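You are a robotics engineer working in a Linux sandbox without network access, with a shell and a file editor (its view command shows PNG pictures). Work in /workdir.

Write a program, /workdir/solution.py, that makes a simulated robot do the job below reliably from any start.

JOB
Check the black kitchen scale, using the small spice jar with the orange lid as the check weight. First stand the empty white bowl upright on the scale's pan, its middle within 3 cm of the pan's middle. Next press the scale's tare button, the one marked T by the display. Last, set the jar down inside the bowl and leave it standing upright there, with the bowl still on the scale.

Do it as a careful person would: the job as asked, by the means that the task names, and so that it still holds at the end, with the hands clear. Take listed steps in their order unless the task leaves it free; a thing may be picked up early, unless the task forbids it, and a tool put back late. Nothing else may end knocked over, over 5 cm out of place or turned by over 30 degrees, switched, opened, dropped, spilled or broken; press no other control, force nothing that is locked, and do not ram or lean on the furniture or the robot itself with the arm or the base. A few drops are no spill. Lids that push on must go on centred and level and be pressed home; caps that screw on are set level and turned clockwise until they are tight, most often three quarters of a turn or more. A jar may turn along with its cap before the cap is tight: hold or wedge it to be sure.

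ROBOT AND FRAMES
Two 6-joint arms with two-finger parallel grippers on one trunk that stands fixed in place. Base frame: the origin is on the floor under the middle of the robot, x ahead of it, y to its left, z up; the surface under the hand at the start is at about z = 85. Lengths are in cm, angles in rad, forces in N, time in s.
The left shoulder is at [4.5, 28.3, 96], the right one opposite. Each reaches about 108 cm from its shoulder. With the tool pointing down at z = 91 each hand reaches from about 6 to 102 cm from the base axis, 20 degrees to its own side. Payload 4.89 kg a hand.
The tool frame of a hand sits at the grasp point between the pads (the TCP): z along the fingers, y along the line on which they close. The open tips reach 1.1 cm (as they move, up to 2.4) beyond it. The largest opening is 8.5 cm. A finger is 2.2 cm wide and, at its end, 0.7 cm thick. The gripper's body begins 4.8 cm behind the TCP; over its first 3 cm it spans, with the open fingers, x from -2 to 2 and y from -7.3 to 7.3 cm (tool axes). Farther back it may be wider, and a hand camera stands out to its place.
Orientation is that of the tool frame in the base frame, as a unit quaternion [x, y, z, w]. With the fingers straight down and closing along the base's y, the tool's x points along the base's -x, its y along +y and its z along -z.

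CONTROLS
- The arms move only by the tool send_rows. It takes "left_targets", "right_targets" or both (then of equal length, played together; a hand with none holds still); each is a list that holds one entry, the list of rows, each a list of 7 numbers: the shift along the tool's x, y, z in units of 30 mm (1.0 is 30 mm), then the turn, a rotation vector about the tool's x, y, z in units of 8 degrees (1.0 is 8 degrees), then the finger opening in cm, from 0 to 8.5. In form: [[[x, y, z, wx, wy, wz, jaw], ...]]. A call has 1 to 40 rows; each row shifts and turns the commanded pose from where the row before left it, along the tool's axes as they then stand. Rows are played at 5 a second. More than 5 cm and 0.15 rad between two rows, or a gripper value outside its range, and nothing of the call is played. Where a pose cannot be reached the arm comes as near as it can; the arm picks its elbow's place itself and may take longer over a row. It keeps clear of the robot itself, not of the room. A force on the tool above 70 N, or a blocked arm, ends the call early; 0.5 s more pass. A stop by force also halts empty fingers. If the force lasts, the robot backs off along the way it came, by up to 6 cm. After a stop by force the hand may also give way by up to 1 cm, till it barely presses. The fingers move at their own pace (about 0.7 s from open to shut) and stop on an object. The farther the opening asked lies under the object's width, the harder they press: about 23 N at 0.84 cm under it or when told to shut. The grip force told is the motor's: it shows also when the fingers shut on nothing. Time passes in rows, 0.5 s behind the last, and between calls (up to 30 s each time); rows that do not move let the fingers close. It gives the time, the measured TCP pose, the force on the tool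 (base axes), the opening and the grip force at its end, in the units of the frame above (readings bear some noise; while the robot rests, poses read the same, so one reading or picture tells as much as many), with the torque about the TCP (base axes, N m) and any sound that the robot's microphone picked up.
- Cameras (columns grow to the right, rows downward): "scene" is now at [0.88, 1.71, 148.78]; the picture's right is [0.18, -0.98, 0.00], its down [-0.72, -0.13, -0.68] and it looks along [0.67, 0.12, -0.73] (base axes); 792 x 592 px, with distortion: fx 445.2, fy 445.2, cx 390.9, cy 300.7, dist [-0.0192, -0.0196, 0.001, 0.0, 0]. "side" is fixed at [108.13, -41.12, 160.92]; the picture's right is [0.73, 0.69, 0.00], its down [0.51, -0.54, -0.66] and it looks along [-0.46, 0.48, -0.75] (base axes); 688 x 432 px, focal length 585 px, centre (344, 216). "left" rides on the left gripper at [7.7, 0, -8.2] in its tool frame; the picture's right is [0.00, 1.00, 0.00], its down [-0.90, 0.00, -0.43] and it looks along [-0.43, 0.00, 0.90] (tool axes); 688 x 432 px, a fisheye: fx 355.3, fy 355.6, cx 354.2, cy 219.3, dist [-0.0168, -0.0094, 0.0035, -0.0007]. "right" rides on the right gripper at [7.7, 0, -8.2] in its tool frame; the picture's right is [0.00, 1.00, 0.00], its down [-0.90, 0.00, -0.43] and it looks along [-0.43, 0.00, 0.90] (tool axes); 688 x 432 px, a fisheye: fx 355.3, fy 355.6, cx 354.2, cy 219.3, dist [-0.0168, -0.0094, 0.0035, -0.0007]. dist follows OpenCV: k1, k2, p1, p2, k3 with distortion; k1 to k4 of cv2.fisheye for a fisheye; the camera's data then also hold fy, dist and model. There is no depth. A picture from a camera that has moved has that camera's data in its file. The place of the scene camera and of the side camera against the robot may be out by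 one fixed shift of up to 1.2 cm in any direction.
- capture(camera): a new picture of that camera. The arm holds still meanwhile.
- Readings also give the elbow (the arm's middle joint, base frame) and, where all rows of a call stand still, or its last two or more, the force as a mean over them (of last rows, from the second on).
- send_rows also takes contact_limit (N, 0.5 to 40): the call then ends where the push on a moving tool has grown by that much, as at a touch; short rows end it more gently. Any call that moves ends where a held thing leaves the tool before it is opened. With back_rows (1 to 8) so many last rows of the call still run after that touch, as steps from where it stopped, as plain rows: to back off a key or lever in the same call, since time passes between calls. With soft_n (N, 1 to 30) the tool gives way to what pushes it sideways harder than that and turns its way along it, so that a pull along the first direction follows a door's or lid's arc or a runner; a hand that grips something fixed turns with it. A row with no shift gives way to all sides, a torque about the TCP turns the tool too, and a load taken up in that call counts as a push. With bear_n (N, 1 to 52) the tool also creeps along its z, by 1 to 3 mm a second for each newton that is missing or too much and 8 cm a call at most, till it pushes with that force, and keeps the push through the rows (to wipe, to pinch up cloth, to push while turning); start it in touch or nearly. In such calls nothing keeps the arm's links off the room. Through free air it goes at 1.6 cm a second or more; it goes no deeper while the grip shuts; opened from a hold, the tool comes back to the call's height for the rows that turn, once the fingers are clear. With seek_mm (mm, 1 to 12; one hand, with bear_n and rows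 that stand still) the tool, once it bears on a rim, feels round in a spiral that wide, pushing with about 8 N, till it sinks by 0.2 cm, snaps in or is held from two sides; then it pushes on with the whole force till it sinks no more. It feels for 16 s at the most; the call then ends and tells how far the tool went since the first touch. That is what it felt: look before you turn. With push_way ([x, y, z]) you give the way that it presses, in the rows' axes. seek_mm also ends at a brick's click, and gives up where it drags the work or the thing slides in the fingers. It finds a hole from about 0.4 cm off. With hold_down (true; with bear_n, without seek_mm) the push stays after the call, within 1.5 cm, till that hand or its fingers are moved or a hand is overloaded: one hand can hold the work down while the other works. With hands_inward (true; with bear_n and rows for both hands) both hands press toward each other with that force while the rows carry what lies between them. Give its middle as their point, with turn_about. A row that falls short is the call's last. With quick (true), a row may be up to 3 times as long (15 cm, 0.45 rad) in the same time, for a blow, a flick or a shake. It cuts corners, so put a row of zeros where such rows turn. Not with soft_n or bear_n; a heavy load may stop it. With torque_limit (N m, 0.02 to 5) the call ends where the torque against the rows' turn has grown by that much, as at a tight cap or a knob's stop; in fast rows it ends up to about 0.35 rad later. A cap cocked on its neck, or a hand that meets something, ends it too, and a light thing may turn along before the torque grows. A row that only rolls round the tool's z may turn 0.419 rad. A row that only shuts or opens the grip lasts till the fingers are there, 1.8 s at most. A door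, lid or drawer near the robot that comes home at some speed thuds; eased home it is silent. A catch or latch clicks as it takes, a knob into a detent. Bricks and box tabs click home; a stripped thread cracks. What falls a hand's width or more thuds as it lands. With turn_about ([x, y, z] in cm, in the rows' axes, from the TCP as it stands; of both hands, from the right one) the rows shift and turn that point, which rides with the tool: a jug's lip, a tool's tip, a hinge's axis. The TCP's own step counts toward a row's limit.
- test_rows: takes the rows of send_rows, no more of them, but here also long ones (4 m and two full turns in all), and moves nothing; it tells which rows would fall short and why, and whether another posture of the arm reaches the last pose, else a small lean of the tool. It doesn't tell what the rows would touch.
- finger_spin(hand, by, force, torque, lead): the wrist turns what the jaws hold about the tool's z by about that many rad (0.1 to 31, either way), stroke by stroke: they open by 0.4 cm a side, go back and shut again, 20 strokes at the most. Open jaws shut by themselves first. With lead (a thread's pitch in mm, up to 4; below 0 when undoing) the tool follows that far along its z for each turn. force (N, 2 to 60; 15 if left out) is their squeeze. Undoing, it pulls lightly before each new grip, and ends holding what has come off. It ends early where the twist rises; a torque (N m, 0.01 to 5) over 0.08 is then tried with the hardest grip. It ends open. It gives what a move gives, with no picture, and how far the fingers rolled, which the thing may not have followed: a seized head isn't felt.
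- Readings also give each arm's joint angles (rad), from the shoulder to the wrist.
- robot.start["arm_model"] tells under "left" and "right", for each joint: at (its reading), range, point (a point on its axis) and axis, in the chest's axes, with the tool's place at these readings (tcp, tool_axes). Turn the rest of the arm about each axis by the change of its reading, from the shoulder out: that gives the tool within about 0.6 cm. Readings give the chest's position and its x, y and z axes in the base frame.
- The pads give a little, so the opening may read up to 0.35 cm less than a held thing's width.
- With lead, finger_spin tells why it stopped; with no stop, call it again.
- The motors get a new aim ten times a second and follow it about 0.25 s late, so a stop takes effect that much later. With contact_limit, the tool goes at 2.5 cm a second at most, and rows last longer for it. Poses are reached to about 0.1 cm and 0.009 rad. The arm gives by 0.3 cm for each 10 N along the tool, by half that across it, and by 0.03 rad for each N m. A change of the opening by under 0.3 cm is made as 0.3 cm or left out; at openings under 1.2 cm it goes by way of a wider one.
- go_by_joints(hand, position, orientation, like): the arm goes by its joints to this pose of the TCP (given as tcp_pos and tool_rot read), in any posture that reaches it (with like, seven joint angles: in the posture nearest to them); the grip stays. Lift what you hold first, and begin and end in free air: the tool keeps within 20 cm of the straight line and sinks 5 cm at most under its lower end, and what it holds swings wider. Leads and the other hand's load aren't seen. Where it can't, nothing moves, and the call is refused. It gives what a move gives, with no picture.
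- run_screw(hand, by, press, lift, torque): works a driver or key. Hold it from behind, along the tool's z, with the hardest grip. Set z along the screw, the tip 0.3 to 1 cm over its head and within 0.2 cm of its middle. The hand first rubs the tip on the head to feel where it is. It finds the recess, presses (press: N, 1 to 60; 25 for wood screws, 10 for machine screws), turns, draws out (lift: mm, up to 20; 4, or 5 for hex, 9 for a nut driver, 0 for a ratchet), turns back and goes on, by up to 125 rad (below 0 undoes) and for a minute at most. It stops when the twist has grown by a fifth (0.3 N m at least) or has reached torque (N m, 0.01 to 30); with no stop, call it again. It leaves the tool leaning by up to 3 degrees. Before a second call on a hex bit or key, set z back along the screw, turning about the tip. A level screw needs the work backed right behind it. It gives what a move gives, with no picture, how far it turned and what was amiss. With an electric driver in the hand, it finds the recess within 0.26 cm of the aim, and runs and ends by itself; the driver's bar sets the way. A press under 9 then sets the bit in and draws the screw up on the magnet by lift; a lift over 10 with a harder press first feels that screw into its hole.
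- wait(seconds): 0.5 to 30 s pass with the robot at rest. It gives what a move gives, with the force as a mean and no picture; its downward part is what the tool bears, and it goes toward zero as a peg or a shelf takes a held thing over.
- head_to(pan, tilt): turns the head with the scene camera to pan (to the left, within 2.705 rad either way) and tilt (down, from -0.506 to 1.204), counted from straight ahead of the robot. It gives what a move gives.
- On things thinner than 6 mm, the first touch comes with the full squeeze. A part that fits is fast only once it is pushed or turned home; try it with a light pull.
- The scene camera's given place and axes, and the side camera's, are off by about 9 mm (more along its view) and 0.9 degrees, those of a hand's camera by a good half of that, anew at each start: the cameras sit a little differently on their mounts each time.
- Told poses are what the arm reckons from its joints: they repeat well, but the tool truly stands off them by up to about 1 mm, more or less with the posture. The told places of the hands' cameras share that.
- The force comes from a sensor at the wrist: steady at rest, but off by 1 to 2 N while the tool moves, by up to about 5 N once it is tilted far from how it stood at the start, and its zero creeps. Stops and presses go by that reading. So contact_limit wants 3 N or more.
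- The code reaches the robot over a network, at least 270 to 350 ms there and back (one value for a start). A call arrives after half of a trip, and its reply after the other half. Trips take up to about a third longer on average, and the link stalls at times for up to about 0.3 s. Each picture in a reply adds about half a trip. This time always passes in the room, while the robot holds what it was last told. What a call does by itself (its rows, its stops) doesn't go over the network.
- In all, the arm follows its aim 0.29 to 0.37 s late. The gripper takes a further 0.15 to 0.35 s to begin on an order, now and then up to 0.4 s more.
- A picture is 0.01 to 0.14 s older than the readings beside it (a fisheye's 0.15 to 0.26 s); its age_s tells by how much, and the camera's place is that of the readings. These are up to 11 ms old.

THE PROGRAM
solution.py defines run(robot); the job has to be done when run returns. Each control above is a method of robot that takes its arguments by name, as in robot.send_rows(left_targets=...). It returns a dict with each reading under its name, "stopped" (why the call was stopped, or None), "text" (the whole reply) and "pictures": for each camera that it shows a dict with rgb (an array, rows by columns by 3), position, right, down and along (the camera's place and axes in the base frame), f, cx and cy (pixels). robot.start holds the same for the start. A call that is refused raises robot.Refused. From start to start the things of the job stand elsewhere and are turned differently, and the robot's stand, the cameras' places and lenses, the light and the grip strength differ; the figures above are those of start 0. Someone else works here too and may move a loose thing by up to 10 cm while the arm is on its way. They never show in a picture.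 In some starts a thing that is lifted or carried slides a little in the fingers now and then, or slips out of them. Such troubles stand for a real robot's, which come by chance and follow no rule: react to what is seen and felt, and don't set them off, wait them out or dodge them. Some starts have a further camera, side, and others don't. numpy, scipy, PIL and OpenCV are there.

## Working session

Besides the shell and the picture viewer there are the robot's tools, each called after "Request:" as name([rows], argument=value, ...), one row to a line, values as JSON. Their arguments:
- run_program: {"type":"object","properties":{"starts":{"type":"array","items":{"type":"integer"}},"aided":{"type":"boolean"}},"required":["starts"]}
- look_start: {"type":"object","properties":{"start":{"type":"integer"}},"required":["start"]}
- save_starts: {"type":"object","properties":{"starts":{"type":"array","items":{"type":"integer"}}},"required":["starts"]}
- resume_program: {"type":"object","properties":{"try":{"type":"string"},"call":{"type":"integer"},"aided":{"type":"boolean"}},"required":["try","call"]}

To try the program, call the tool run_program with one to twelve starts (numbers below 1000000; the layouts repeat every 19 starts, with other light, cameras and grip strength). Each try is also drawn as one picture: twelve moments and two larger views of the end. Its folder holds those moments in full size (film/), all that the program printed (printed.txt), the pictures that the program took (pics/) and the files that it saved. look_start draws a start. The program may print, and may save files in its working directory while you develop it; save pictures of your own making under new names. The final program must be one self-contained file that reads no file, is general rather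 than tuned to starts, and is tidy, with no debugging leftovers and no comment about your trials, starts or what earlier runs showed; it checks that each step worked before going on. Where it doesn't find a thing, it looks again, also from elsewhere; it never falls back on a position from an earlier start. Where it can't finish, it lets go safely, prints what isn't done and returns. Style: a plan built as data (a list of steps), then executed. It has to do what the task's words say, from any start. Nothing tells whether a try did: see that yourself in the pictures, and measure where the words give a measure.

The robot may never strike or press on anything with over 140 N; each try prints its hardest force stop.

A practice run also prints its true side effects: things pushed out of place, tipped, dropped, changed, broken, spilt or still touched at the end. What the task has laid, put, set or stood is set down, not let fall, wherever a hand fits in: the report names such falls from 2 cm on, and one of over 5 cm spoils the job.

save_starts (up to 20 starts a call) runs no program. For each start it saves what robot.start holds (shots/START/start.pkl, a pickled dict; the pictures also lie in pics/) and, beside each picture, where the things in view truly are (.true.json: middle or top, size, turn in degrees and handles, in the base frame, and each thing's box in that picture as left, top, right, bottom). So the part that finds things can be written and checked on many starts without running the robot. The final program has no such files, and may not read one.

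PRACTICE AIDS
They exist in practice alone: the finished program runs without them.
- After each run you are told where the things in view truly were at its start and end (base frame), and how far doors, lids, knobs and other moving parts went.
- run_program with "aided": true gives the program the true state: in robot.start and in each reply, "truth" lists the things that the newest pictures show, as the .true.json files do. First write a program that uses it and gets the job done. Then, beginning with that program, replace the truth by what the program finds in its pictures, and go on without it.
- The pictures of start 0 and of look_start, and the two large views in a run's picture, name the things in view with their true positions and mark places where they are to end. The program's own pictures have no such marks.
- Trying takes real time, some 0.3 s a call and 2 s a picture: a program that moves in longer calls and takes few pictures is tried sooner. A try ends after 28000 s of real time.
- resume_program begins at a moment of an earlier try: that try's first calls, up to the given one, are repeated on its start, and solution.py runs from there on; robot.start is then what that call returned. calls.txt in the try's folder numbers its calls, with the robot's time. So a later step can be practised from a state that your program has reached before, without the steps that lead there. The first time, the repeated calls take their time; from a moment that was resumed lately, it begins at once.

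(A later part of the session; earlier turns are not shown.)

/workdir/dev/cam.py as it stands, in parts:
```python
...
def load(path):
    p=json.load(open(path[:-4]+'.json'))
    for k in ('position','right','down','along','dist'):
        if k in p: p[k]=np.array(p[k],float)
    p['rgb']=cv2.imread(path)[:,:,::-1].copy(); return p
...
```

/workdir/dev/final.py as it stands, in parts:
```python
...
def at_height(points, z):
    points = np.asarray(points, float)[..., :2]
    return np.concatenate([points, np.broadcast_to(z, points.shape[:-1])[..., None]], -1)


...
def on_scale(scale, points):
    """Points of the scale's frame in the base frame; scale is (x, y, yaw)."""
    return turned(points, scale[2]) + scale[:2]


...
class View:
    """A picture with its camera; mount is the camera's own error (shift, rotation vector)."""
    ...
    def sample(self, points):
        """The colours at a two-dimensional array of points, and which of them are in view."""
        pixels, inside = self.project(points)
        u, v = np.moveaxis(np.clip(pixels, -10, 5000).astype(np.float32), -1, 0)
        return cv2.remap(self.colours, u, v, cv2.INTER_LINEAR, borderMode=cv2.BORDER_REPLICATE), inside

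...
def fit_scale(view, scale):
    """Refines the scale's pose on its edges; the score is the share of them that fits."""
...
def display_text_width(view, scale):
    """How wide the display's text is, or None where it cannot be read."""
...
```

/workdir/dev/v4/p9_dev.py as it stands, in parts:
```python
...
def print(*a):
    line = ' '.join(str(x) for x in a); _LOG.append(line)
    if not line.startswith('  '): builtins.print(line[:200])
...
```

Request:
run_program(starts=[302,303,304,305,306,307,308,309,310,311,312,313])

```text
start 302: the program ran to its end; ended at 206 s after 85 calls; force stops 0; side effects: none; picture: runs/027_start302/film.png
truly, at the start (base frame, cm): cereal bowl middle [65.1, -4.9, 88.4], turned 46.0 degrees; kitchen scale pan top [82.5, 14.6, 86.8], turned -45.0 degrees; kitchen scale tare button middle [79.1, 3.4, 86.9], slid to -0.0 (shut 0.0, open 0.2); spice jar middle [53.5, 1.1, 90.0], turned -166.0 degrees; cereal bowl top [65.1, -4.9, 85.8], turned 46.0 degrees; lid middle [53.5, 1.1, 94.4], turned -166.0 degrees; apple middle [74.2, 34.6, 88.3], turned -135.0 degrees; kitchen scale middle [81.2, 13.4, 85.9], turned -45.0 degrees
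truly, at the end (base frame, cm): cereal bowl middle [82.7, 15.0, 90.2], turned 30.0 degrees; kitchen scale pan top [82.5, 14.6, 86.8], turned -45.0 degrees; kitchen scale tare button middle [79.1, 3.4, 86.9], slid to -0.0 (shut 0.0, open 0.2); spice jar middle [82.7, 15.1, 92.6], turned -166.0 degrees; cereal bowl top [82.7, 15.0, 87.6], turned 30.0 degrees
truly, parts that move: kitchen scale tare button slides from 0 (shut) to 2 (open) mm: -0 at the start, -0 to 0.9 on the way, -0 at the end
Done.

start 303: the program ran to its end; ended at 189 s after 82 calls; force stops 0; side effects: none; picture: runs/027_start303/film.png
truly, at the start (base frame, cm): cereal bowl middle [84.1, -9.2, 88.4], turned -135.0 degrees; kitchen scale pan top [78.3, 10.5, 86.8], turned -45.0 degrees; kitchen scale tare button middle [74.9, -0.8, 86.9], slid to -0.0 (shut 0.0, open 0.2); spice jar middle [66.0, -4.1, 90.0], turned 151.0 degrees; cereal bowl top [84.1, -9.2, 85.8], turned -135.0 degrees; apple middle [70.0, 30.4, 88.3], turned -135.0 degrees; lid middle [66.0, -4.1, 94.4], turned 151.0 degrees; kitchen scale middle [77.1, 9.2, 85.9], turned -45.0 degrees
truly, at the end (base frame, cm): cereal bowl middle [78.3, 11.0, 90.2], turned -134.0 degrees; kitchen scale pan top [78.3, 10.5, 86.8], turned -45.0 degrees; kitchen scale tare button middle [74.9, -0.8, 86.9], slid to -0.0 (shut 0.0, open 0.2); spice jar middle [78.3, 11.0, 92.6], turned 151.0 degrees; cereal bowl top [78.3, 11.0, 87.6], turned -134.0 degrees; apple middle [70.0, 30.4, 88.3], turned -135.0 degrees
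truly, parts that move: kitchen scale tare button slides from 0 (shut) to 2 (open) mm: -0 at the start, -0 to 0.9 on the way, -0 at the end; top drawer slides from 0 (shut) to 475 (open) mm: 0 at the start, 0 to 0 on the way, 0 at the end
Done.

start 304: the program ran to its end; ended at 195 s after 84 calls; force stops 0; side effects: none; picture: runs/027_start304/film.png
truly, at the start (base frame, cm): cereal bowl middle [93.1, -0.2, 88.4], turned -50.0 degrees; kitchen scale pan top [79.3, 11.4, 86.8], turned -45.0 degrees; kitchen scale tare button middle [75.8, 0.2, 86.9], slid to -0.0 (shut 0.0, open 0.2); spice jar middle [49.5, 0.9, 90.0], turned -110.0 degrees; cereal bowl top [93.1, -0.2, 85.8], turned -50.0 degrees; lid middle [49.5, 0.9, 94.4], turned -110.0 degrees; apple middle [70.9, 31.3, 88.3], turned -135.0 degrees; kitchen scale middle [78.0, 10.1, 85.9], turned -45.0 degrees; side plate middle [91.9, -49.5, 92.0], turned -135.0 degrees
truly, at the end (base frame, cm): cereal bowl middle [79.3, 11.6, 90.2], turned -50.0 degrees; kitchen scale pan top [79.3, 11.4, 86.8], turned -45.0 degrees; kitchen scale tare button middle [75.8, 0.2, 86.9], slid to -0.0 (shut 0.0, open 0.2); spice jar middle [79.3, 11.4, 92.6], turned -105.0 degrees; cereal bowl top [79.3, 11.6, 87.6], turned -50.0 degrees; apple middle [70.9, 31.3, 88.3], turned -135.0 degrees
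truly, parts that move: kitchen scale tare button slides from 0 (shut) to 2 (open) mm: -0 at the start, -0 to 1.3 on the way, -0 at the end; top drawer slides from 0 (shut) to 475 (open) mm: 0 at the start, 0 to 0 on the way, 0 at the end
Done.

start 305: the program ran to its end; ended at 169 s after 77 calls; force stops 0; side effects: none; picture: runs/027_start305/film.png
truly, at the start (base frame, cm): cereal bowl middle [73.5, -10.9, 88.4], turned 128.0 degrees; kitchen scale pan top [84.2, 16.3, 86.8], turned -45.0 degrees; kitchen scale tare button middle [80.8, 5.1, 86.9], slid to -0.0 (shut 0.0, open 0.2); spice jar middle [56.0, 15.8, 90.0], turned 138.0 degrees; cereal bowl top [73.5, -10.9, 85.8], turned 128.0 degrees; lid middle [56.0, 15.8, 94.4], turned 138.0 degrees; apple middle [75.9, 36.3, 88.3], turned -135.0 degrees; kitchen scale middle [82.9, 15.1, 85.9], turned -45.0 degrees
truly, at the end (base frame, cm): cereal bowl middle [84.6, 16.6, 90.2], turned 127.0 degrees; kitchen scale pan top [84.2, 16.3, 86.8], turned -45.0 degrees; kitchen scale tare button middle [80.8, 5.1, 86.9], slid to -0.0 (shut 0.0, open 0.2); spice jar middle [84.7, 16.5, 92.6], turned 138.0 degrees; cereal bowl top [84.6, 16.6, 87.6], turned 127.0 degrees
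truly, parts that move: kitchen scale tare button slides from 0 (shut) to 2 (open) mm: -0 at the start, -0 to 1 on the way, -0 at the end
Done.

start 306: the program ran to its end; ended at 173 s after 84 calls; force stops 0; side effects: none; picture: runs/027_start306/film.png
truly, at the start (base frame, cm): cereal bowl middle [72.6, 47.0, 88.4], turned 98.0 degrees; kitchen scale pan top [53.0, 48.3, 86.8], turned 0.0 degrees; kitchen scale tare button middle [58.5, 37.9, 86.9], slid to -0.0 (shut 0.0, open 0.2); spice jar middle [34.0, 42.1, 90.0], turned -96.0 degrees; cereal bowl top [72.6, 47.0, 85.8], turned 98.0 degrees; lid middle [34.0, 42.1, 94.4], turned -96.0 degrees; kitchen scale middle [53.0, 46.5, 85.9], turned 0.0 degrees; apple middle [33.0, 56.5, 88.3], turned -90.0 degrees
truly, at the end (base frame, cm): cereal bowl middle [52.9, 48.5, 90.2], turned 98.0 degrees; kitchen scale pan top [53.0, 48.3, 86.8], turned 0.0 degrees; kitchen scale tare button middle [58.5, 37.9, 86.9], slid to -0.0 (shut 0.0, open 0.2); spice jar middle [52.8, 48.6, 92.6], turned -94.0 degrees; cereal bowl top [52.9, 48.5, 87.6], turned 98.0 degrees; lid middle [52.8, 48.6, 97.0], turned -94.0 degrees; kitchen scale middle [53.0, 46.5, 85.9], turned 0.0 degrees; apple middle [33.0, 56.5, 88.3], turned -90.0 degrees
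truly, parts that move: kitchen scale tare button slides from 0 (shut) to 2 (open) mm: -0 at the start, -0 to 1.1 on the way, -0 at the end; top drawer slides from 0 (shut) to 475 (open) mm: 0 at the start, 0 to 0 on the way, 0 at the end
stand the bowl on the pan: the bowl has been moved
Done.

start 307: the program ran to its end; ended at 189 s after 82 calls; force stops 0; side effects: none; picture: runs/027_start307/film.png
truly, at the start (base frame, cm): cereal bowl middle [69.9, -10.0, 88.4], turned -143.0 degrees; kitchen scale pan top [80.5, 12.6, 86.8], turned -45.0 degrees; kitchen scale tare button middle [77.0, 1.3, 86.9], slid to -0.0 (shut 0.0, open 0.2); spice jar middle [57.5, 24.8, 90.0], turned 148.0 degrees; cereal bowl top [69.9, -10.0, 85.8], turned -143.0 degrees; lid middle [57.5, 24.8, 94.4], turned 148.0 degrees; apple middle [72.1, 32.5, 88.3], turned -135.0 degrees; kitchen scale middle [79.2, 11.3, 85.9], turned -45.0 degrees
truly, at the end (base frame, cm): cereal bowl middle [80.5, 13.1, 90.2], turned -143.0 degrees; kitchen scale pan top [80.5, 12.6, 86.8], turned -45.0 degrees; kitchen scale tare button middle [77.0, 1.3, 86.9], slid to -0.0 (shut 0.0, open 0.2); spice jar middle [80.5, 12.9, 92.6], turned 146.0 degrees; cereal bowl top [80.5, 13.1, 87.6], turned -143.0 degrees; apple middle [72.1, 32.5, 88.3], turned -135.0 degrees
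truly, parts that move: kitchen scale tare button slides from 0 (shut) to 2 (open) mm: -0 at the start, -0 to 1.4 on the way, -0 at the end
Done.

start 308: the program ran to its end; ended at 178 s after 79 calls; force stops 0; side effects: none; picture: runs/027_start308/film.png
truly, at the start (base frame, cm): cereal bowl middle [73.0, -6.9, 88.4], turned -54.0 degrees; kitchen scale pan top [85.8, 18.0, 86.8], turned -45.0 degrees; kitchen scale tare button middle [82.4, 6.7, 86.9], slid to -0.0 (shut 0.0, open 0.2); spice jar middle [72.9, 28.5, 90.0], turned 19.0 degrees; cereal bowl top [73.0, -6.9, 85.8], turned -54.0 degrees; lid middle [72.9, 28.5, 94.4], turned 19.0 degrees; apple middle [77.5, 37.9, 88.3], turned -135.0 degrees; kitchen scale middle [84.6, 16.7, 85.9], turned -45.0 degrees
truly, at the end (base frame, cm): cereal bowl middle [86.0, 18.1, 90.2], turned -54.0 degrees; kitchen scale pan top [85.8, 18.0, 86.8], turned -45.0 degrees; kitchen scale tare button middle [82.4, 6.7, 86.9], slid to -0.0 (shut 0.0, open 0.2); spice jar middle [86.1, 18.0, 92.6], turned 15.0 degrees; cereal bowl top [86.0, 18.1, 87.6], turned -54.0 degrees
truly, parts that move: kitchen scale tare button slides from 0 (shut) to 2 (open) mm: -0 at the start, -0 to 1.6 on the way, -0 at the end
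Done.

start 309: the program ran to its end; ended at 188 s after 84 calls; force stops 0; side effects: none; picture: runs/027_start309/film.png
truly, at the start (base frame, cm): cereal bowl middle [89.4, -5.9, 88.4], turned -24.0 degrees; kitchen scale pan top [77.5, 9.6, 86.8], turned -45.0 degrees; kitchen scale tare button middle [74.0, -1.6, 86.9], slid to -0.0 (shut 0.0, open 0.2); spice jar middle [58.7, -3.1, 90.0], turned -171.0 degrees; cereal bowl top [89.4, -5.9, 85.8], turned -24.0 degrees; apple middle [69.2, 29.6, 88.3], turned -135.0 degrees; lid middle [58.7, -3.1, 94.4], turned -171.0 degrees; kitchen scale middle [76.2, 8.3, 85.9], turned -45.0 degrees
truly, at the end (base frame, cm): cereal bowl middle [77.6, 10.0, 90.2], turned -25.0 degrees; kitchen scale pan top [77.5, 9.6, 86.8], turned -45.0 degrees; kitchen scale tare button middle [74.0, -1.6, 86.9], slid to -0.0 (shut 0.0, open 0.2); spice jar middle [77.7, 9.8, 92.6], turned -171.0 degrees; cereal bowl top [77.6, 10.0, 87.6], turned -25.0 degrees; apple middle [69.2, 29.6, 88.3], turned -135.0 degrees
truly, parts that move: kitchen scale tare button slides from 0 (shut) to 2 (open) mm: -0 at the start, -0 to 1.1 on the way, -0 at the end; top drawer slides from 0 (shut) to 475 (open) mm: 0 at the start, 0 to 0 on the way, 0 at the end
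Done.

start 310: the program ran to its end; ended at 177 s after 84 calls; force stops 0; side effects: none; picture: runs/027_start310/film.png
truly, at the start (base frame, cm): cereal bowl middle [75.7, -23.3, 88.4], turned -135.0 degrees; kitchen scale pan top [69.9, -3.7, 86.8], turned -45.0 degrees; kitchen scale tare button middle [66.4, -14.9, 86.9], slid to -0.0 (shut 0.0, open 0.2); spice jar middle [43.8, 3.3, 90.0], turned -7.0 degrees; cereal bowl top [75.7, -23.3, 85.8], turned -135.0 degrees; apple middle [61.5, 16.3, 88.3], turned -135.0 degrees; lid middle [43.8, 3.3, 94.4], turned -7.0 degrees; kitchen scale middle [68.6, -4.9, 85.9], turned -45.0 degrees
truly, at the end (base frame, cm): cereal bowl middle [70.2, -4.0, 90.2], turned -116.0 degrees; kitchen scale pan top [69.9, -3.7, 86.8], turned -45.0 degrees; kitchen scale tare button middle [66.4, -14.9, 86.9], slid to -0.0 (shut 0.0, open 0.2); spice jar middle [70.2, -4.0, 92.6], turned -8.0 degrees; cereal bowl top [70.2, -4.0, 87.6], turned -116.0 degrees; apple middle [61.5, 16.3, 88.3], turned -135.0 degrees
truly, parts that move: kitchen scale tare button slides from 0 (shut) to 2 (open) mm: -0 at the start, -0 to 1.1 on the way, -0 at the end; top drawer slides from 0 (shut) to 475 (open) mm: 0 at the start, 0 to 0 on the way, 0 at the end
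Done.

start 311: the program ran to its end; ended at 183 s after 82 calls; force stops 0; side effects: none; picture: runs/027_start311/film.png
truly, at the start (base frame, cm): cereal bowl middle [85.7, -10.7, 88.4], turned 165.0 degrees; kitchen scale pan top [72.8, 4.9, 86.8], turned -45.0 degrees; kitchen scale tare button middle [69.3, -6.4, 86.9], slid to -0.0 (shut 0.0, open 0.2); spice jar middle [56.3, 13.7, 90.0], turned 150.0 degrees; cereal bowl top [85.7, -10.7, 85.8], turned 165.0 degrees; lid middle [56.3, 13.7, 94.4], turned 150.0 degrees; apple middle [64.4, 24.8, 88.3], turned -135.0 degrees; kitchen scale middle [71.5, 3.6, 85.9], turned -45.0 degrees
truly, at the end (base frame, cm): cereal bowl middle [72.8, 5.1, 90.2], turned 165.0 degrees; kitchen scale pan top [72.8, 4.9, 86.8], turned -45.0 degrees; kitchen scale tare button middle [69.3, -6.4, 86.9], slid to -0.0 (shut 0.0, open 0.2); spice jar middle [72.8, 4.9, 92.6], turned 150.0 degrees; cereal bowl top [72.8, 5.1, 87.6], turned 165.0 degrees; apple middle [64.4, 24.8, 88.3], turned -135.0 degrees
truly, parts that move: kitchen scale tare button slides from 0 (shut) to 2 (open) mm: -0 at the start, -0 to 1.4 on the way, -0 at the end; top drawer slides from 0 (shut) to 475 (open) mm: 0 at the start, 0 to 0 on the way, 0 at the end; second drawer slides from 0 (shut) to 475 (open) mm: 0 at the start, 0 to 0 on the way, 0 at the end
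Done.

start 312: the program ran to its end; ended at 202 s after 91 calls; force stops 0; side effects: none; picture: runs/027_start312/film.png
truly, at the start (base frame, cm): cereal bowl middle [79.1, -18.4, 88.4], turned -137.0 degrees; kitchen scale pan top [75.6, 7.7, 86.8], turned -45.0 degrees; kitchen scale tare button middle [72.1, -3.5, 86.9], slid to -0.0 (shut 0.0, open 0.2); spice jar middle [53.8, 19.6, 90.0], turned 45.0 degrees; cereal bowl top [79.1, -18.4, 85.8], turned -137.0 degrees; lid middle [53.8, 19.6, 94.4], turned 45.0 degrees; apple middle [67.2, 27.7, 88.3], turned -135.0 degrees; kitchen scale middle [74.3, 6.4, 85.9], turned -45.0 degrees
truly, at the end (base frame, cm): cereal bowl middle [75.6, 7.9, 90.2], turned -138.0 degrees; kitchen scale pan top [75.6, 7.7, 86.8], turned -45.0 degrees; kitchen scale tare button middle [72.1, -3.5, 86.9], slid to -0.0 (shut 0.0, open 0.2); spice jar middle [75.7, 7.9, 92.6], turned 45.0 degrees; cereal bowl top [75.6, 7.9, 87.6], turned -138.0 degrees; apple middle [67.2, 27.7, 88.3], turned -135.0 degrees
truly, parts that move: kitchen scale tare button slides from 0 (shut) to 2 (open) mm: -0 at the start, -0 to 1.7 on the way, -0 at the end; top drawer slides from 0 (shut) to 475 (open) mm: 0 at the start, 0 to 0 on the way, 0 at the end; second drawer slides from 0 (shut) to 475 (open) mm: 0 at the start, 0 to 0 on the way, 0 at the end
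stand the bowl on the pan: the bowl has been moved
Done.

start 313: the program ran to its end; ended at 322 s after 152 calls; force stops 0; side effects: none; picture: runs/027_start313/film.png
truly, at the start (base frame, cm): cereal bowl middle [92.1, -5.0, 88.4], turned 25.0 degrees; kitchen scale pan top [75.4, 7.6, 86.8], turned -45.0 degrees; kitchen scale tare button middle [72.0, -3.7, 86.9], slid to -0.0 (shut 0.0, open 0.2); spice jar middle [52.0, 6.1, 90.0], turned 46.0 degrees; cereal bowl top [92.1, -5.0, 85.8], turned 25.0 degrees; lid middle [52.0, 6.1, 94.4], turned 46.0 degrees; apple middle [67.1, 27.5, 88.3], turned -135.0 degrees; kitchen scale middle [74.2, 6.3, 85.9], turned -45.0 degrees
truly, at the end (base frame, cm): cereal bowl middle [75.6, 7.9, 90.2], turned 25.0 degrees; kitchen scale pan top [75.4, 7.6, 86.8], turned -45.0 degrees; kitchen scale tare button middle [72.0, -3.7, 86.9], slid to -0.0 (shut 0.0, open 0.2); spice jar middle [75.7, 7.7, 92.6], turned 44.0 degrees; cereal bowl top [75.6, 7.9, 87.6], turned 25.0 degrees; apple middle [67.1, 27.5, 88.3], turned -135.0 degrees
truly, parts that move: kitchen scale tare button slides from 0 (shut) to 2 (open) mm: -0 at the start, -0 to 1.1 on the way, -0 at the end; top drawer slides from 0 (shut) to 475 (open) mm: 0 at the start, 0 to 0 on the way, 0 at the end
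stand the bowl on the pan: the bowl met something on its way
stand the jar in the bowl: the jar has slid too far in the fingers
stand the jar in the bowl: the jar has slid too far in the fingers
Done.
```

```bash
cd /workdir; cat > dev/t20.py <<'E'
import sys, glob, json, re, numpy as np, cv2
from PIL import Image, ImageDraw
sys.path.insert(0,'/workdir/dev')
import final as S
SC={300:(71.3,-.6,-45),301:(53,54,0),302:(81.2,13.4,-45),303:(77.1,9.2,-45),304:(78,10.1,-45),305:(82.9,15.1,-45),306:(53,46.5,0),307:(79.2,11.3,-45),308:(84.6,16.7,-45),309:(76.2,8.3,-45),310:(68.6,-4.9,-45),311:(71.5,3.6,-45),312:(74.3,6.4,-45),313:(74.2,6.3,-45)}
sheet=Image.new('RGB',(1300,14*50),'white'); d=ImageDraw.Draw(sheet)
for r,(k,(x,y,a)) in enumerate(SC.items()):
    run=glob.glob('runs/02[67]_start%d'%k)[0]; sc=np.array([x,y,np.radians(a)]); c=0
    d.text((2,r*50+18),str(k),fill='black')
    seen=[]
    for p in sorted(glob.glob(run+'/pics/*_left.png')+glob.glob(run+'/pics/*_right.png')):
        j=json.load(open(p[:-4]+'.json')); j['rgb']=np.array(Image.open(p).convert('RGB'))
        v=S.View(j); f=S.fit_scale(v,sc)
        if f.score<0.4 or S.display_text_width(v,f.pose) is None: continue
        g=np.stack(np.meshgrid(np.linspace(-3.3,3.3,92),np.linspace(1.5,-1.5,42)),-1)+S.DISPLAY
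        col,_=v.sample(S.at_height(S.on_scale(f.pose,g),S.PAN_Z))
        seen.append(np.clip(col*220/col.max(),0,255).astype(np.uint8))
    idx=np.unique(np.round(np.linspace(0,len(seen)-1,13)).astype(int))
    for c,i in enumerate(idx): sheet.paste(Image.fromarray(seen[i]),(36+c*96,r*50+4))
sheet.save('dev/displays.png')
E
python3 dev/t20.py; head -c 600 runs/027_start313/printed.txt
```

```text
stand the bowl on the pan: the bowl met something on its way
stand the jar in the bowl: the jar has slid too far in the fingers
stand the jar in the bowl: the jar has slid too far in the fingers
Done.
```

View /workdir/runs/027_start313/film.png

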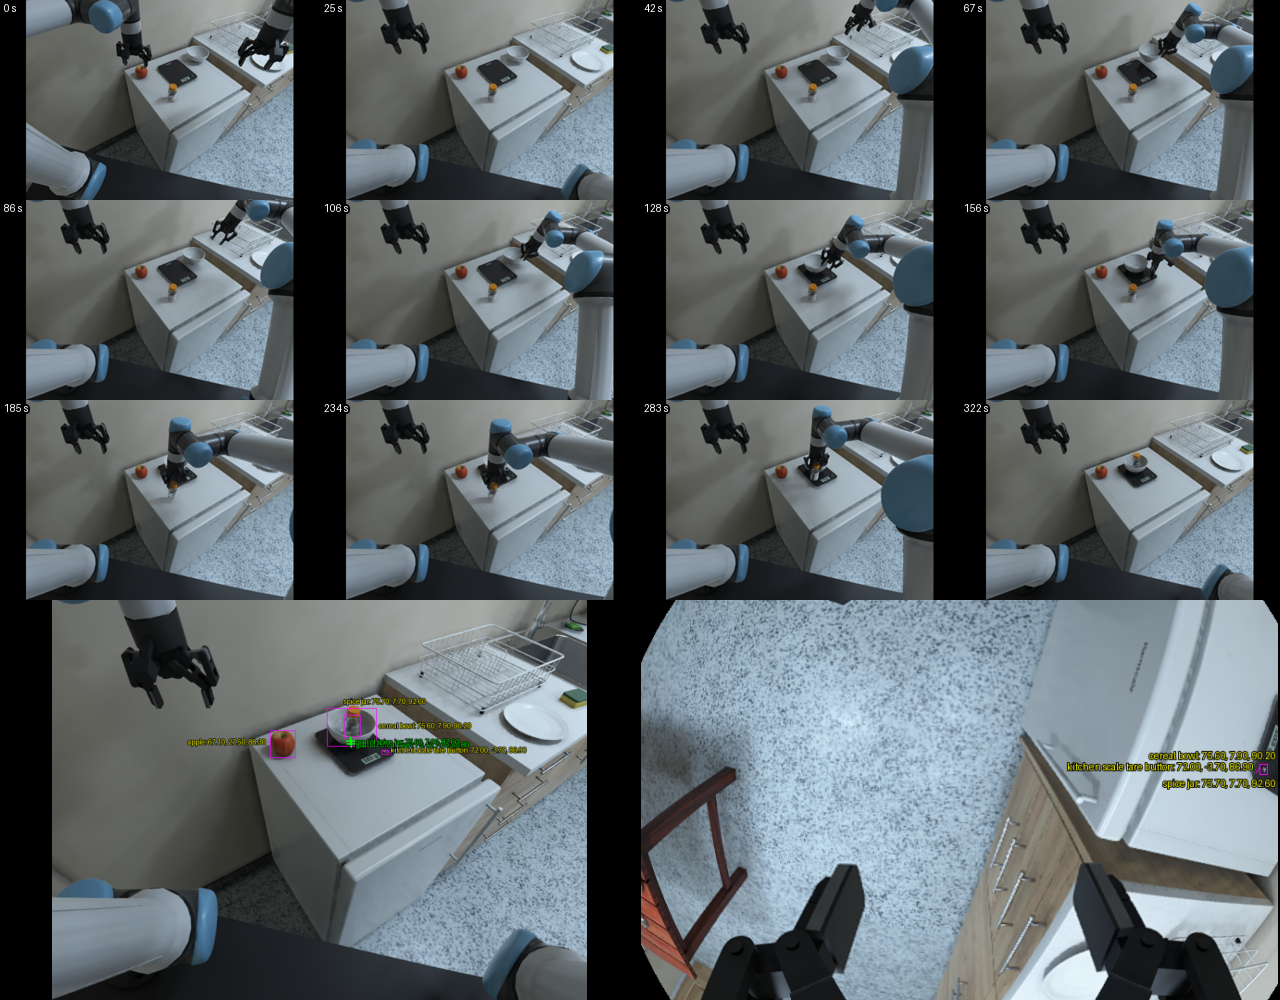

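View /workdir/dev/displays.png

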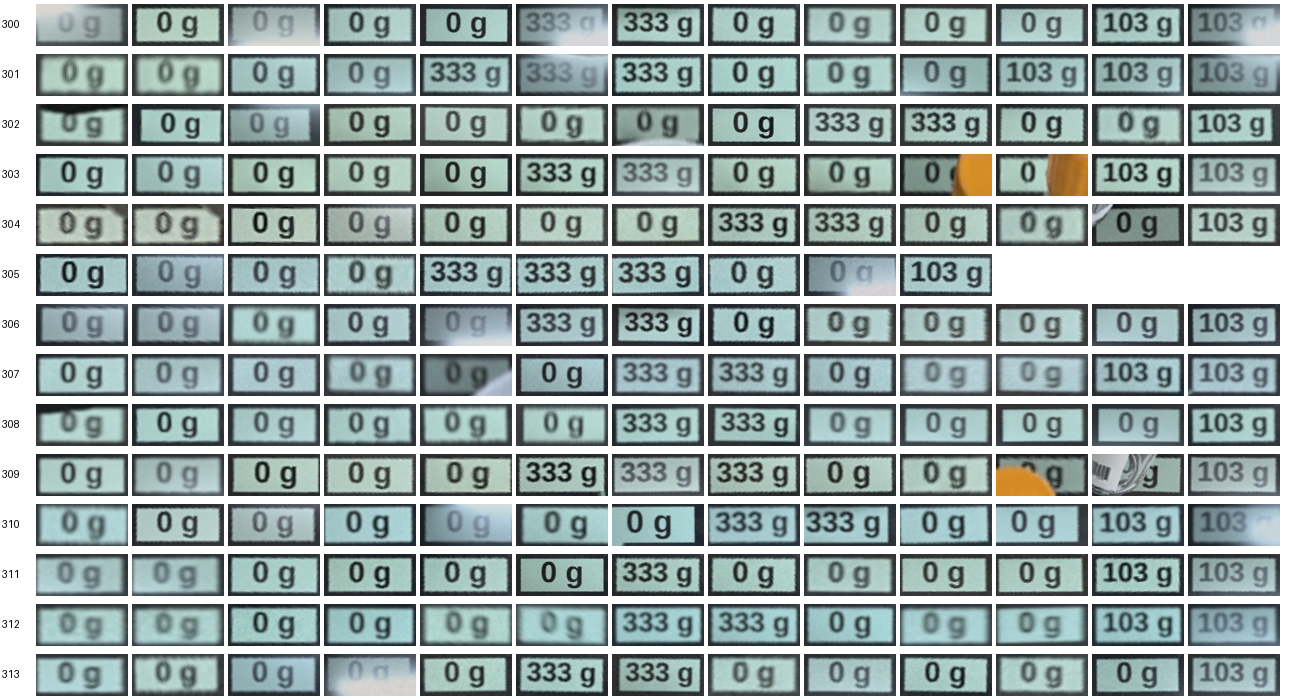

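```bash
cd /workdir/runs/027_start313; sed -n 24,44p calls.txt | tr '\n' ';'; echo; ls pics/*right.png | sed -n 5,18p | xargs -n1 basename | tr '\n' ' '; python3 - <<'E'
import json,glob
from PIL import Image, ImageDraw
ps=sorted(glob.glob('pics/*_right.png'))
J=[json.load(open(p[:-4]+'.json')) for p in ps]
print(); print(list(J[0]))
for p,j in list(zip(ps,J))[5:16]: print(p[5:8],[round(x,1) for x in j['position']])
W=Image.new('RGB',(3*430,2*270))
for i,p in enumerate(ps[8:14]):
    m=Image.open(p).resize((430,270)); ImageDraw.Draw(m).text((4,4),p[5:8],fill='yellow'); W.paste(m,(430*(i%3),270*(i//3)))
W.save('/workdir/dev/s313.png')
E
```

```text
24 53.2 s capture;25 56.2 s send_rows;26 58.4 s send_rows;27 61.2 s send_rows;28 61.6 s capture;29 66.8 s send_rows;30 67.2 s capture;31 68.8 s send_rows;32 69.1 s capture;33 72.8 s send_rows;34 73.1 s capture;35 74.8 s send_rows;36 77.2 s send_rows;37 79.4 s send_rows;38 81.5 s send_rows;39 83.7 s send_rows;40 85.8 s send_rows;41 89.1 s send_rows;42 89.4 s capture;43 93.2 s send_rows;44 93.6 s capture;
021_right.png 024_right.png 026_right.png 029_right.png 031_right.png 036_right.png 040_right.png 042_right.png 045_right.png 055_right.png 058_right.png 060_right.png 063_right.png 068_right.png 
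['position', 'right', 'down', 'along', 'f', 'cx', 'cy', 'fy', 'dist', 'model', 'age_s']
024 [80.0, -16.4, 114.7]
026 [73.3, 1.7, 109.6]
029 [81.9, -15.1, 107.3]
031 [82.2, -13.8, 103.1]
036 [82.6, -12.5, 103.2]
040 [76.1, -7.6, 103.2]
042 [76.0, -7.6, 103.1]
045 [79.7, -10.3, 103.2]
055 [78.6, -13.9, 114.1]
058 [70.3, 3.4, 109.7]
060 [79.1, -12.6, 107.5]
```

View /workdir/dev/s313.png

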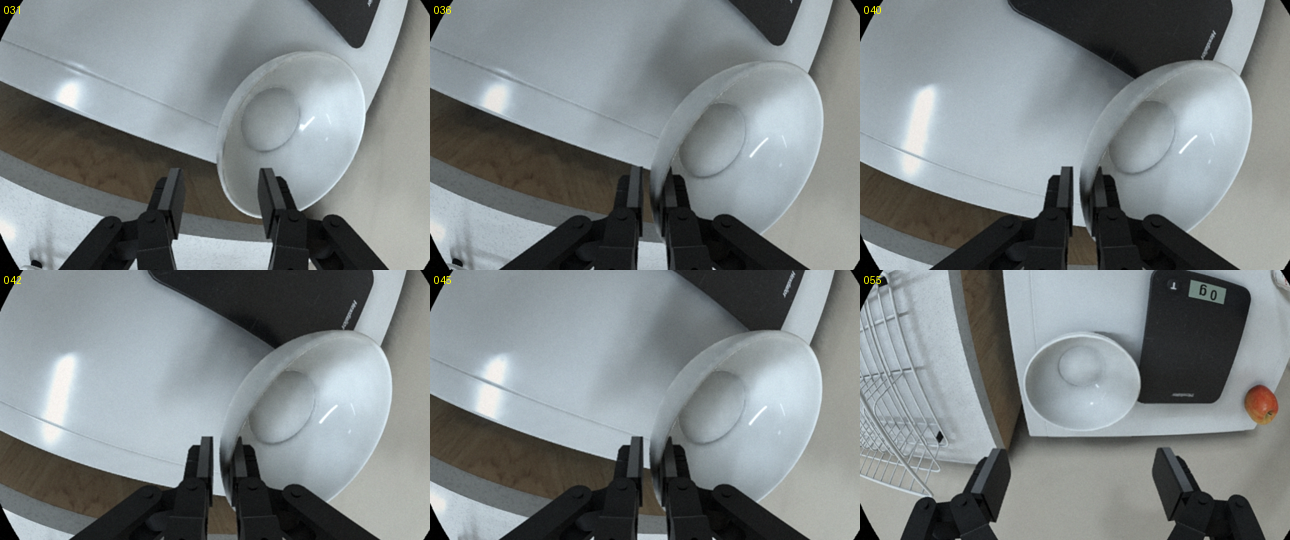

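Request:
run_program(starts=[314,315,316,317,318,319,320,321,322,323,324,325])

```text
start 314: the program ran to its end; ended at 175 s after 82 calls; force stops 0; side effects: none; picture: runs/028_start314/film.png
truly, at the start (base frame, cm): cereal bowl middle [78.4, -17.9, 88.4], turned 140.0 degrees; kitchen scale pan top [69.7, 1.9, 86.8], turned -45.0 degrees; kitchen scale tare button middle [66.3, -9.4, 86.9], slid to -0.0 (shut 0.0, open 0.2); spice jar middle [58.1, 8.7, 90.0], turned 175.0 degrees; cereal bowl top [78.4, -17.9, 85.8], turned 140.0 degrees; lid middle [58.1, 8.7, 94.4], turned 175.0 degrees; apple middle [61.4, 21.8, 88.3], turned -135.0 degrees; kitchen scale middle [68.4, 0.6, 85.9], turned -45.0 degrees
truly, at the end (base frame, cm): cereal bowl middle [69.6, 2.3, 90.2], turned 140.0 degrees; kitchen scale pan top [69.7, 1.9, 86.8], turned -45.0 degrees; kitchen scale tare button middle [66.3, -9.4, 86.9], slid to -0.0 (shut 0.0, open 0.2); spice jar middle [69.6, 2.2, 92.6], turned 175.0 degrees; cereal bowl top [69.6, 2.3, 87.6], turned 140.0 degrees; apple middle [61.4, 21.8, 88.3], turned -135.0 degrees; lid middle [69.6, 2.2, 97.0], turned 175.0 degrees
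truly, parts that move: kitchen scale tare button slides from 0 (shut) to 2 (open) mm: -0 at the start, -0 to 1.3 on the way, -0 at the end; top drawer slides from 0 (shut) to 475 (open) mm: 0 at the start, 0 to 0 on the way, 0 at the end; second drawer slides from 0 (shut) to 475 (open) mm: 0 at the start, 0 to 0 on the way, 0 at the end
Done.

start 315: the program ran to its end; ended at 186 s after 91 calls; force stops 0; side effects: none; picture: runs/028_start315/film.png
truly, at the start (base frame, cm): cereal bowl middle [79.2, -19.8, 88.4], turned -135.0 degrees; kitchen scale pan top [73.4, -0.1, 86.8], turned -45.0 degrees; kitchen scale tare button middle [69.9, -11.4, 86.9], slid to -0.0 (shut 0.0, open 0.2); spice jar middle [62.3, 8.7, 90.0], turned 166.0 degrees; cereal bowl top [79.2, -19.8, 85.8], turned -135.0 degrees; lid middle [62.3, 8.7, 94.4], turned 166.0 degrees; apple middle [65.0, 19.8, 88.3], turned -135.0 degrees; kitchen scale middle [72.1, -1.4, 85.9], turned -45.0 degrees
truly, at the end (base frame, cm): cereal bowl middle [73.4, 0.2, 90.2], turned -135.0 degrees; kitchen scale pan top [73.4, -0.1, 86.8], turned -45.0 degrees; kitchen scale tare button middle [69.9, -11.4, 86.9], slid to -0.0 (shut 0.0, open 0.2); spice jar middle [73.5, 0.0, 92.6], turned 165.0 degrees; cereal bowl top [73.4, 0.2, 87.6], turned -135.0 degrees; apple middle [65.0, 19.8, 88.3], turned -135.0 degrees
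truly, parts that move: kitchen scale tare button slides from 0 (shut) to 2 (open) mm: -0 at the start, -0 to 1.2 on the way, -0 at the end; top drawer slides from 0 (shut) to 475 (open) mm: 0 at the start, 0 to 0 on the way, 0 at the end; second drawer slides from 0 (shut) to 475 (open) mm: 0 at the start, 0 to 0 on the way, 0 at the end
stand the bowl on the pan: the bowl has been moved
Done.

start 316: the program ran to its end; ended at 176 s after 84 calls; force stops 0; side effects: none; picture: runs/028_start316/film.png
truly, at the start (base frame, cm): cereal bowl middle [72.3, 39.4, 88.4], turned -2.0 degrees; kitchen scale pan top [53.0, 62.6, 86.8], turned 0.0 degrees; kitchen scale tare button middle [58.5, 52.2, 86.9], slid to -0.0 (shut 0.0, open 0.2); spice jar middle [44.6, 44.2, 90.0], turned -153.0 degrees; cereal bowl top [72.3, 39.4, 85.8], turned -2.0 degrees; lid middle [44.6, 44.2, 94.4], turned -153.0 degrees; kitchen scale middle [53.0, 60.8, 85.9], turned 0.0 degrees; apple middle [33.0, 70.8, 88.3], turned -90.0 degrees
truly, at the end (base frame, cm): cereal bowl middle [53.3, 63.3, 90.2], turned -2.0 degrees; kitchen scale pan top [53.0, 62.6, 86.8], turned 0.0 degrees; kitchen scale tare button middle [58.5, 52.2, 86.9], slid to -0.0 (shut 0.0, open 0.2); spice jar middle [53.2, 63.4, 92.6], turned -156.0 degrees; cereal bowl top [53.3, 63.3, 87.6], turned -2.0 degrees; lid middle [53.2, 63.4, 97.0], turned -156.0 degrees; kitchen scale middle [53.0, 60.8, 85.9], turned 0.0 degrees; apple middle [33.0, 70.8, 88.3], turned -90.0 degrees
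truly, parts that move: kitchen scale tare button slides from 0 (shut) to 2 (open) mm: -0 at the start, -0 to 1.7 on the way, -0 at the end
stand the bowl on the pan: the bowl has been moved
Done.

start 317: the program ran to its end; ended at 191 s after 82 calls; force stops 0; side effects: none; picture: runs/028_start317/film.png
truly, at the start (base frame, cm): cereal bowl middle [93.0, -3.7, 88.4], turned -20.0 degrees; kitchen scale pan top [76.5, 8.6, 86.8], turned -45.0 degrees; kitchen scale tare button middle [73.0, -2.6, 86.9], slid to -0.0 (shut 0.0, open 0.2); spice jar middle [58.1, -9.5, 90.0], turned 177.0 degrees; cereal bowl top [93.0, -3.7, 85.8], turned -20.0 degrees; lid middle [58.1, -9.5, 94.4], turned 177.0 degrees; apple middle [68.2, 28.6, 88.3], turned -135.0 degrees; kitchen scale middle [75.2, 7.4, 85.9], turned -45.0 degrees
truly, at the end (base frame, cm): cereal bowl middle [76.8, 9.1, 90.2], turned -21.0 degrees; kitchen scale pan top [76.5, 8.6, 86.8], turned -45.0 degrees; kitchen scale tare button middle [73.0, -2.6, 86.9], slid to -0.0 (shut 0.0, open 0.2); spice jar middle [77.0, 9.2, 92.6], turned 177.0 degrees; cereal bowl top [76.8, 9.1, 87.6], turned -21.0 degrees; apple middle [68.2, 28.6, 88.3], turned -135.0 degrees
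truly, parts that move: kitchen scale tare button slides from 0 (shut) to 2 (open) mm: -0 at the start, -0 to 1.6 on the way, -0 at the end; top drawer slides from 0 (shut) to 475 (open) mm: 0 at the start, 0 to 0 on the way, 0 at the end
Done.

start 318: the program ran to its end; ended at 173 s after 84 calls; force stops 0; side effects: none; picture: runs/028_start318/film.png
truly, at the start (base frame, cm): cereal bowl middle [72.4, 58.0, 88.4], turned 88.0 degrees; kitchen scale pan top [53.0, 57.8, 86.8], turned 0.0 degrees; kitchen scale tare button middle [58.5, 47.4, 86.9], slid to -0.0 (shut 0.0, open 0.2); spice jar middle [42.2, 40.4, 90.0], turned 147.0 degrees; cereal bowl top [72.4, 58.0, 85.8], turned 88.0 degrees; lid middle [42.2, 40.4, 94.4], turned 147.0 degrees; apple middle [33.0, 66.0, 88.3], turned -90.0 degrees; kitchen scale middle [53.0, 56.0, 85.9], turned 0.0 degrees
truly, at the end (base frame, cm): cereal bowl middle [53.2, 58.2, 90.2], turned 87.0 degrees; kitchen scale pan top [53.0, 57.8, 86.8], turned 0.0 degrees; kitchen scale tare button middle [58.5, 47.4, 86.9], slid to -0.0 (shut 0.0, open 0.2); spice jar middle [53.2, 58.1, 92.6], turned 143.0 degrees; cereal bowl top [53.2, 58.2, 87.6], turned 87.0 degrees; lid middle [53.2, 58.1, 97.0], turned 143.0 degrees; kitchen scale middle [53.0, 56.0, 85.9], turned 0.0 degrees; apple middle [33.0, 66.0, 88.3], turned -90.0 degrees
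truly, parts that move: kitchen scale tare button slides from 0 (shut) to 2 (open) mm: -0 at the start, -0 to 1.6 on the way, -0 at the end; top drawer slides from 0 (shut) to 475 (open) mm: 0 at the start, 0 to 0 on the way, 0 at the end
stand the bowl on the pan: the bowl has been moved
Done.

start 319: the program ran to its end; ended at 230 s after 105 calls; force stops 0; side effects: none; picture: runs/028_start319/film.png
truly, at the start (base frame, cm): cereal bowl middle [78.4, -19.0, 88.4], turned -135.0 degrees; kitchen scale pan top [72.6, 0.7, 86.8], turned -45.0 degrees; kitchen scale tare button middle [69.2, -10.6, 86.9], slid to -0.0 (shut 0.0, open 0.2); spice jar middle [53.9, 10.1, 90.0], turned 145.0 degrees; cereal bowl top [78.4, -19.0, 85.8], turned -135.0 degrees; apple middle [64.3, 20.6, 88.3], turned -135.0 degrees; lid middle [53.9, 10.1, 94.4], turned 145.0 degrees; kitchen scale middle [71.3, -0.6, 85.9], turned -45.0 degrees
truly, at the end (base frame, cm): cereal bowl middle [72.4, 1.1, 90.2], turned -134.0 degrees; kitchen scale pan top [72.6, 0.7, 86.8], turned -45.0 degrees; kitchen scale tare button middle [69.2, -10.6, 86.9], slid to -0.0 (shut 0.0, open 0.2); spice jar middle [72.5, 1.0, 92.6], turned 139.0 degrees; cereal bowl top [72.4, 1.1, 87.6], turned -134.0 degrees; apple middle [64.3, 20.6, 88.3], turned -135.0 degrees
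truly, parts that move: kitchen scale tare button slides from 0 (shut) to 2 (open) mm: -0 at the start, -0 to 1.1 on the way, -0 at the end; top drawer slides from 0 (shut) to 475 (open) mm: 0 at the start, 0 to 0 on the way, 0 at the end; second drawer slides from 0 (shut) to 475 (open) mm: 0 at the start, 0 to 0 on the way, 0 at the end
stand the jar in the bowl: the jar has slid too far in the fingers
Done.

start 320: the program ran to its end; ended at 167 s after 75 calls; force stops 0; side effects: none; picture: runs/028_start320/film.png
truly, at the start (base frame, cm): cereal bowl middle [73.5, 54.5, 88.4], turned 0.0 degrees; kitchen scale pan top [53.0, 55.8, 86.8], turned 0.0 degrees; kitchen scale tare button middle [58.5, 45.4, 86.9], slid to -0.0 (shut 0.0, open 0.2); spice jar middle [34.1, 47.3, 90.0], turned -163.0 degrees; cereal bowl top [73.5, 54.5, 85.8], turned 0.0 degrees; lid middle [34.1, 47.3, 94.4], turned -163.0 degrees; apple middle [33.0, 64.0, 88.3], turned -90.0 degrees; kitchen scale middle [53.0, 54.0, 85.9], turned 0.0 degrees
truly, at the end (base frame, cm): cereal bowl middle [53.1, 56.4, 90.2], turned -4.0 degrees; kitchen scale pan top [53.0, 55.8, 86.8], turned 0.0 degrees; kitchen scale tare button middle [58.5, 45.4, 86.9], slid to -0.0 (shut 0.0, open 0.2); spice jar middle [53.3, 56.3, 92.6], turned -163.0 degrees; cereal bowl top [53.1, 56.4, 87.6], turned -4.0 degrees; lid middle [53.3, 56.3, 97.0], turned -163.0 degrees; kitchen scale middle [53.0, 54.0, 85.9], turned 0.0 degrees; apple middle [33.0, 64.0, 88.3], turned -90.0 degrees
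truly, parts that move: kitchen scale tare button slides from 0 (shut) to 2 (open) mm: -0 at the start, -0 to 1.2 on the way, -0 at the end; top drawer slides from 0 (shut) to 475 (open) mm: 0 at the start, 0 to 0 on the way, 0 at the end
Done.

start 321: the program ran to its end; ended at 206 s after 85 calls; force stops 0; side effects: none; picture: runs/028_start321/film.png
truly, at the start (base frame, cm): cereal bowl middle [65.1, -4.9, 88.4], turned 46.0 degrees; kitchen scale pan top [82.5, 14.6, 86.8], turned -45.0 degrees; kitchen scale tare button middle [79.1, 3.4, 86.9], slid to -0.0 (shut 0.0, open 0.2); spice jar middle [53.5, 1.1, 90.0], turned -166.0 degrees; cereal bowl top [65.1, -4.9, 85.8], turned 46.0 degrees; lid middle [53.5, 1.1, 94.4], turned -166.0 degrees; apple middle [74.2, 34.6, 88.3], turned -135.0 degrees; kitchen scale middle [81.2, 13.4, 85.9], turned -45.0 degrees
truly, at the end (base frame, cm): cereal bowl middle [82.8, 15.2, 90.2], turned 30.0 degrees; kitchen scale pan top [82.5, 14.6, 86.8], turned -45.0 degrees; kitchen scale tare button middle [79.1, 3.4, 86.9], slid to -0.0 (shut 0.0, open 0.2); spice jar middle [82.7, 14.9, 92.6], turned -166.0 degrees; cereal bowl top [82.8, 15.2, 87.6], turned 30.0 degrees
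truly, parts that move: kitchen scale tare button slides from 0 (shut) to 2 (open) mm: -0 at the start, -0 to 1.4 on the way, -0 at the end
Done.

start 322: the program ran to its end; ended at 204 s after 91 calls; force stops 0; side effects: none; picture: runs/028_start322/film.png
truly, at the start (base frame, cm): cereal bowl middle [84.1, -9.2, 88.4], turned -135.0 degrees; kitchen scale pan top [78.3, 10.5, 86.8], turned -45.0 degrees; kitchen scale tare button middle [74.9, -0.8, 86.9], slid to -0.0 (shut 0.0, open 0.2); spice jar middle [66.0, -4.1, 90.0], turned 151.0 degrees; cereal bowl top [84.1, -9.2, 85.8], turned -135.0 degrees; apple middle [70.0, 30.4, 88.3], turned -135.0 degrees; lid middle [66.0, -4.1, 94.4], turned 151.0 degrees; kitchen scale middle [77.1, 9.2, 85.9], turned -45.0 degrees
truly, at the end (base frame, cm): cereal bowl middle [78.6, 11.0, 90.2], turned -150.0 degrees; kitchen scale pan top [78.3, 10.5, 86.8], turned -45.0 degrees; kitchen scale tare button middle [74.9, -0.8, 86.9], slid to -0.0 (shut 0.0, open 0.2); spice jar middle [78.5, 11.1, 92.6], turned 151.0 degrees; cereal bowl top [78.6, 11.0, 87.6], turned -150.0 degrees; apple middle [70.0, 30.4, 88.3], turned -135.0 degrees
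truly, parts that move: kitchen scale tare button slides from 0 (shut) to 2 (open) mm: -0 at the start, -0 to 1 on the way, -0 at the end; top drawer slides from 0 (shut) to 475 (open) mm: 0 at the start, 0 to 0 on the way, 0 at the end
stand the bowl on the pan: the bowl has been moved
Done.

start 323: the program ran to its end; ended at 198 s after 86 calls; force stops 0; side effects: none; picture: runs/028_start323/film.png
truly, at the start (base frame, cm): cereal bowl middle [93.1, -0.2, 88.4], turned -50.0 degrees; kitchen scale pan top [79.3, 11.4, 86.8], turned -45.0 degrees; kitchen scale tare button middle [75.8, 0.1, 86.9], slid to -0.0 (shut 0.0, open 0.2); spice jar middle [49.5, 0.8, 90.0], turned -110.0 degrees; lid middle [49.5, 0.8, 94.4], turned -110.0 degrees; apple middle [70.9, 31.3, 88.3], turned -135.0 degrees; kitchen scale middle [78.0, 10.1, 85.9], turned -45.0 degrees
truly, at the end (base frame, cm): cereal bowl middle [79.8, 11.5, 90.2], turned -51.0 degrees; kitchen scale pan top [79.3, 11.4, 86.8], turned -45.0 degrees; kitchen scale tare button middle [75.8, 0.1, 86.9], slid to -0.0 (shut 0.0, open 0.2); spice jar middle [79.8, 11.5, 92.6], turned -111.0 degrees; cereal bowl top [79.8, 11.5, 87.6], turned -51.0 degrees; apple middle [70.9, 31.3, 88.3], turned -135.0 degrees
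truly, parts that move: kitchen scale tare button slides from 0 (shut) to 2 (open) mm: -0 at the start, -0 to 1.6 on the way, -0 at the end
Done.

start 324: the program ran to its end; ended at 177 s after 77 calls; force stops 0; side effects: none; picture: runs/028_start324/film.png
truly, at the start (base frame, cm): cereal bowl middle [73.5, -10.9, 88.4], turned 128.0 degrees; kitchen scale pan top [84.2, 16.4, 86.8], turned -45.0 degrees; kitchen scale tare button middle [80.8, 5.1, 86.9], slid to -0.0 (shut 0.0, open 0.2); spice jar middle [56.0, 15.9, 90.0], turned 138.0 degrees; cereal bowl top [73.5, -10.9, 85.8], turned 128.0 degrees; lid middle [56.0, 15.9, 94.4], turned 138.0 degrees; apple middle [75.9, 36.3, 88.3], turned -135.0 degrees; kitchen scale middle [82.9, 15.1, 85.9], turned -45.0 degrees; side plate middle [95.5, -45.9, 92.0], turned -135.0 degrees
truly, at the end (base frame, cm): cereal bowl middle [84.6, 16.5, 90.2], turned 128.0 degrees; kitchen scale pan top [84.2, 16.4, 86.8], turned -45.0 degrees; kitchen scale tare button middle [80.8, 5.1, 86.9], slid to -0.0 (shut 0.0, open 0.2); spice jar middle [84.7, 16.5, 92.6], turned 146.0 degrees; cereal bowl top [84.6, 16.5, 87.6], turned 128.0 degrees
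truly, parts that move: kitchen scale tare button slides from 0 (shut) to 2 (open) mm: -0 at the start, -0 to 1.2 on the way, -0 at the end
Done.

start 325: the program ran to its end; ended at 163 s after 75 calls; force stops 0; side effects: none; picture: runs/028_start325/film.png
truly, at the start (base frame, cm): cereal bowl middle [72.6, 47.0, 88.4], turned 98.0 degrees; kitchen scale pan top [53.0, 48.3, 86.8], turned 0.0 degrees; kitchen scale tare button middle [58.5, 37.9, 86.9], slid to -0.0 (shut 0.0, open 0.2); spice jar middle [34.0, 42.1, 90.0], turned -96.0 degrees; cereal bowl top [72.6, 47.0, 85.8], turned 98.0 degrees; lid middle [34.0, 42.1, 94.4], turned -96.0 degrees; apple middle [33.0, 56.5, 88.3], turned -90.0 degrees; kitchen scale middle [53.0, 46.5, 85.9], turned 0.0 degrees
truly, at the end (base frame, cm): cereal bowl middle [52.9, 48.4, 90.2], turned 99.0 degrees; kitchen scale pan top [53.0, 48.3, 86.8], turned 0.0 degrees; kitchen scale tare button middle [58.5, 37.9, 86.9], slid to -0.0 (shut 0.0, open 0.2); spice jar middle [52.9, 48.3, 92.6], turned -94.0 degrees; cereal bowl top [52.9, 48.4, 87.6], turned 99.0 degrees; lid middle [52.9, 48.3, 97.0], turned -94.0 degrees; kitchen scale middle [53.0, 46.5, 85.9], turned 0.0 degrees; apple middle [33.0, 56.5, 88.3], turned -90.0 degrees
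truly, parts that move: kitchen scale tare button slides from 0 (shut) to 2 (open) mm: -0 at the start, -0 to 1.4 on the way, -0 at the end; top drawer slides from 0 (shut) to 475 (open) mm: 0 at the start, 0 to 0 on the way, 0 at the end
Done.
```

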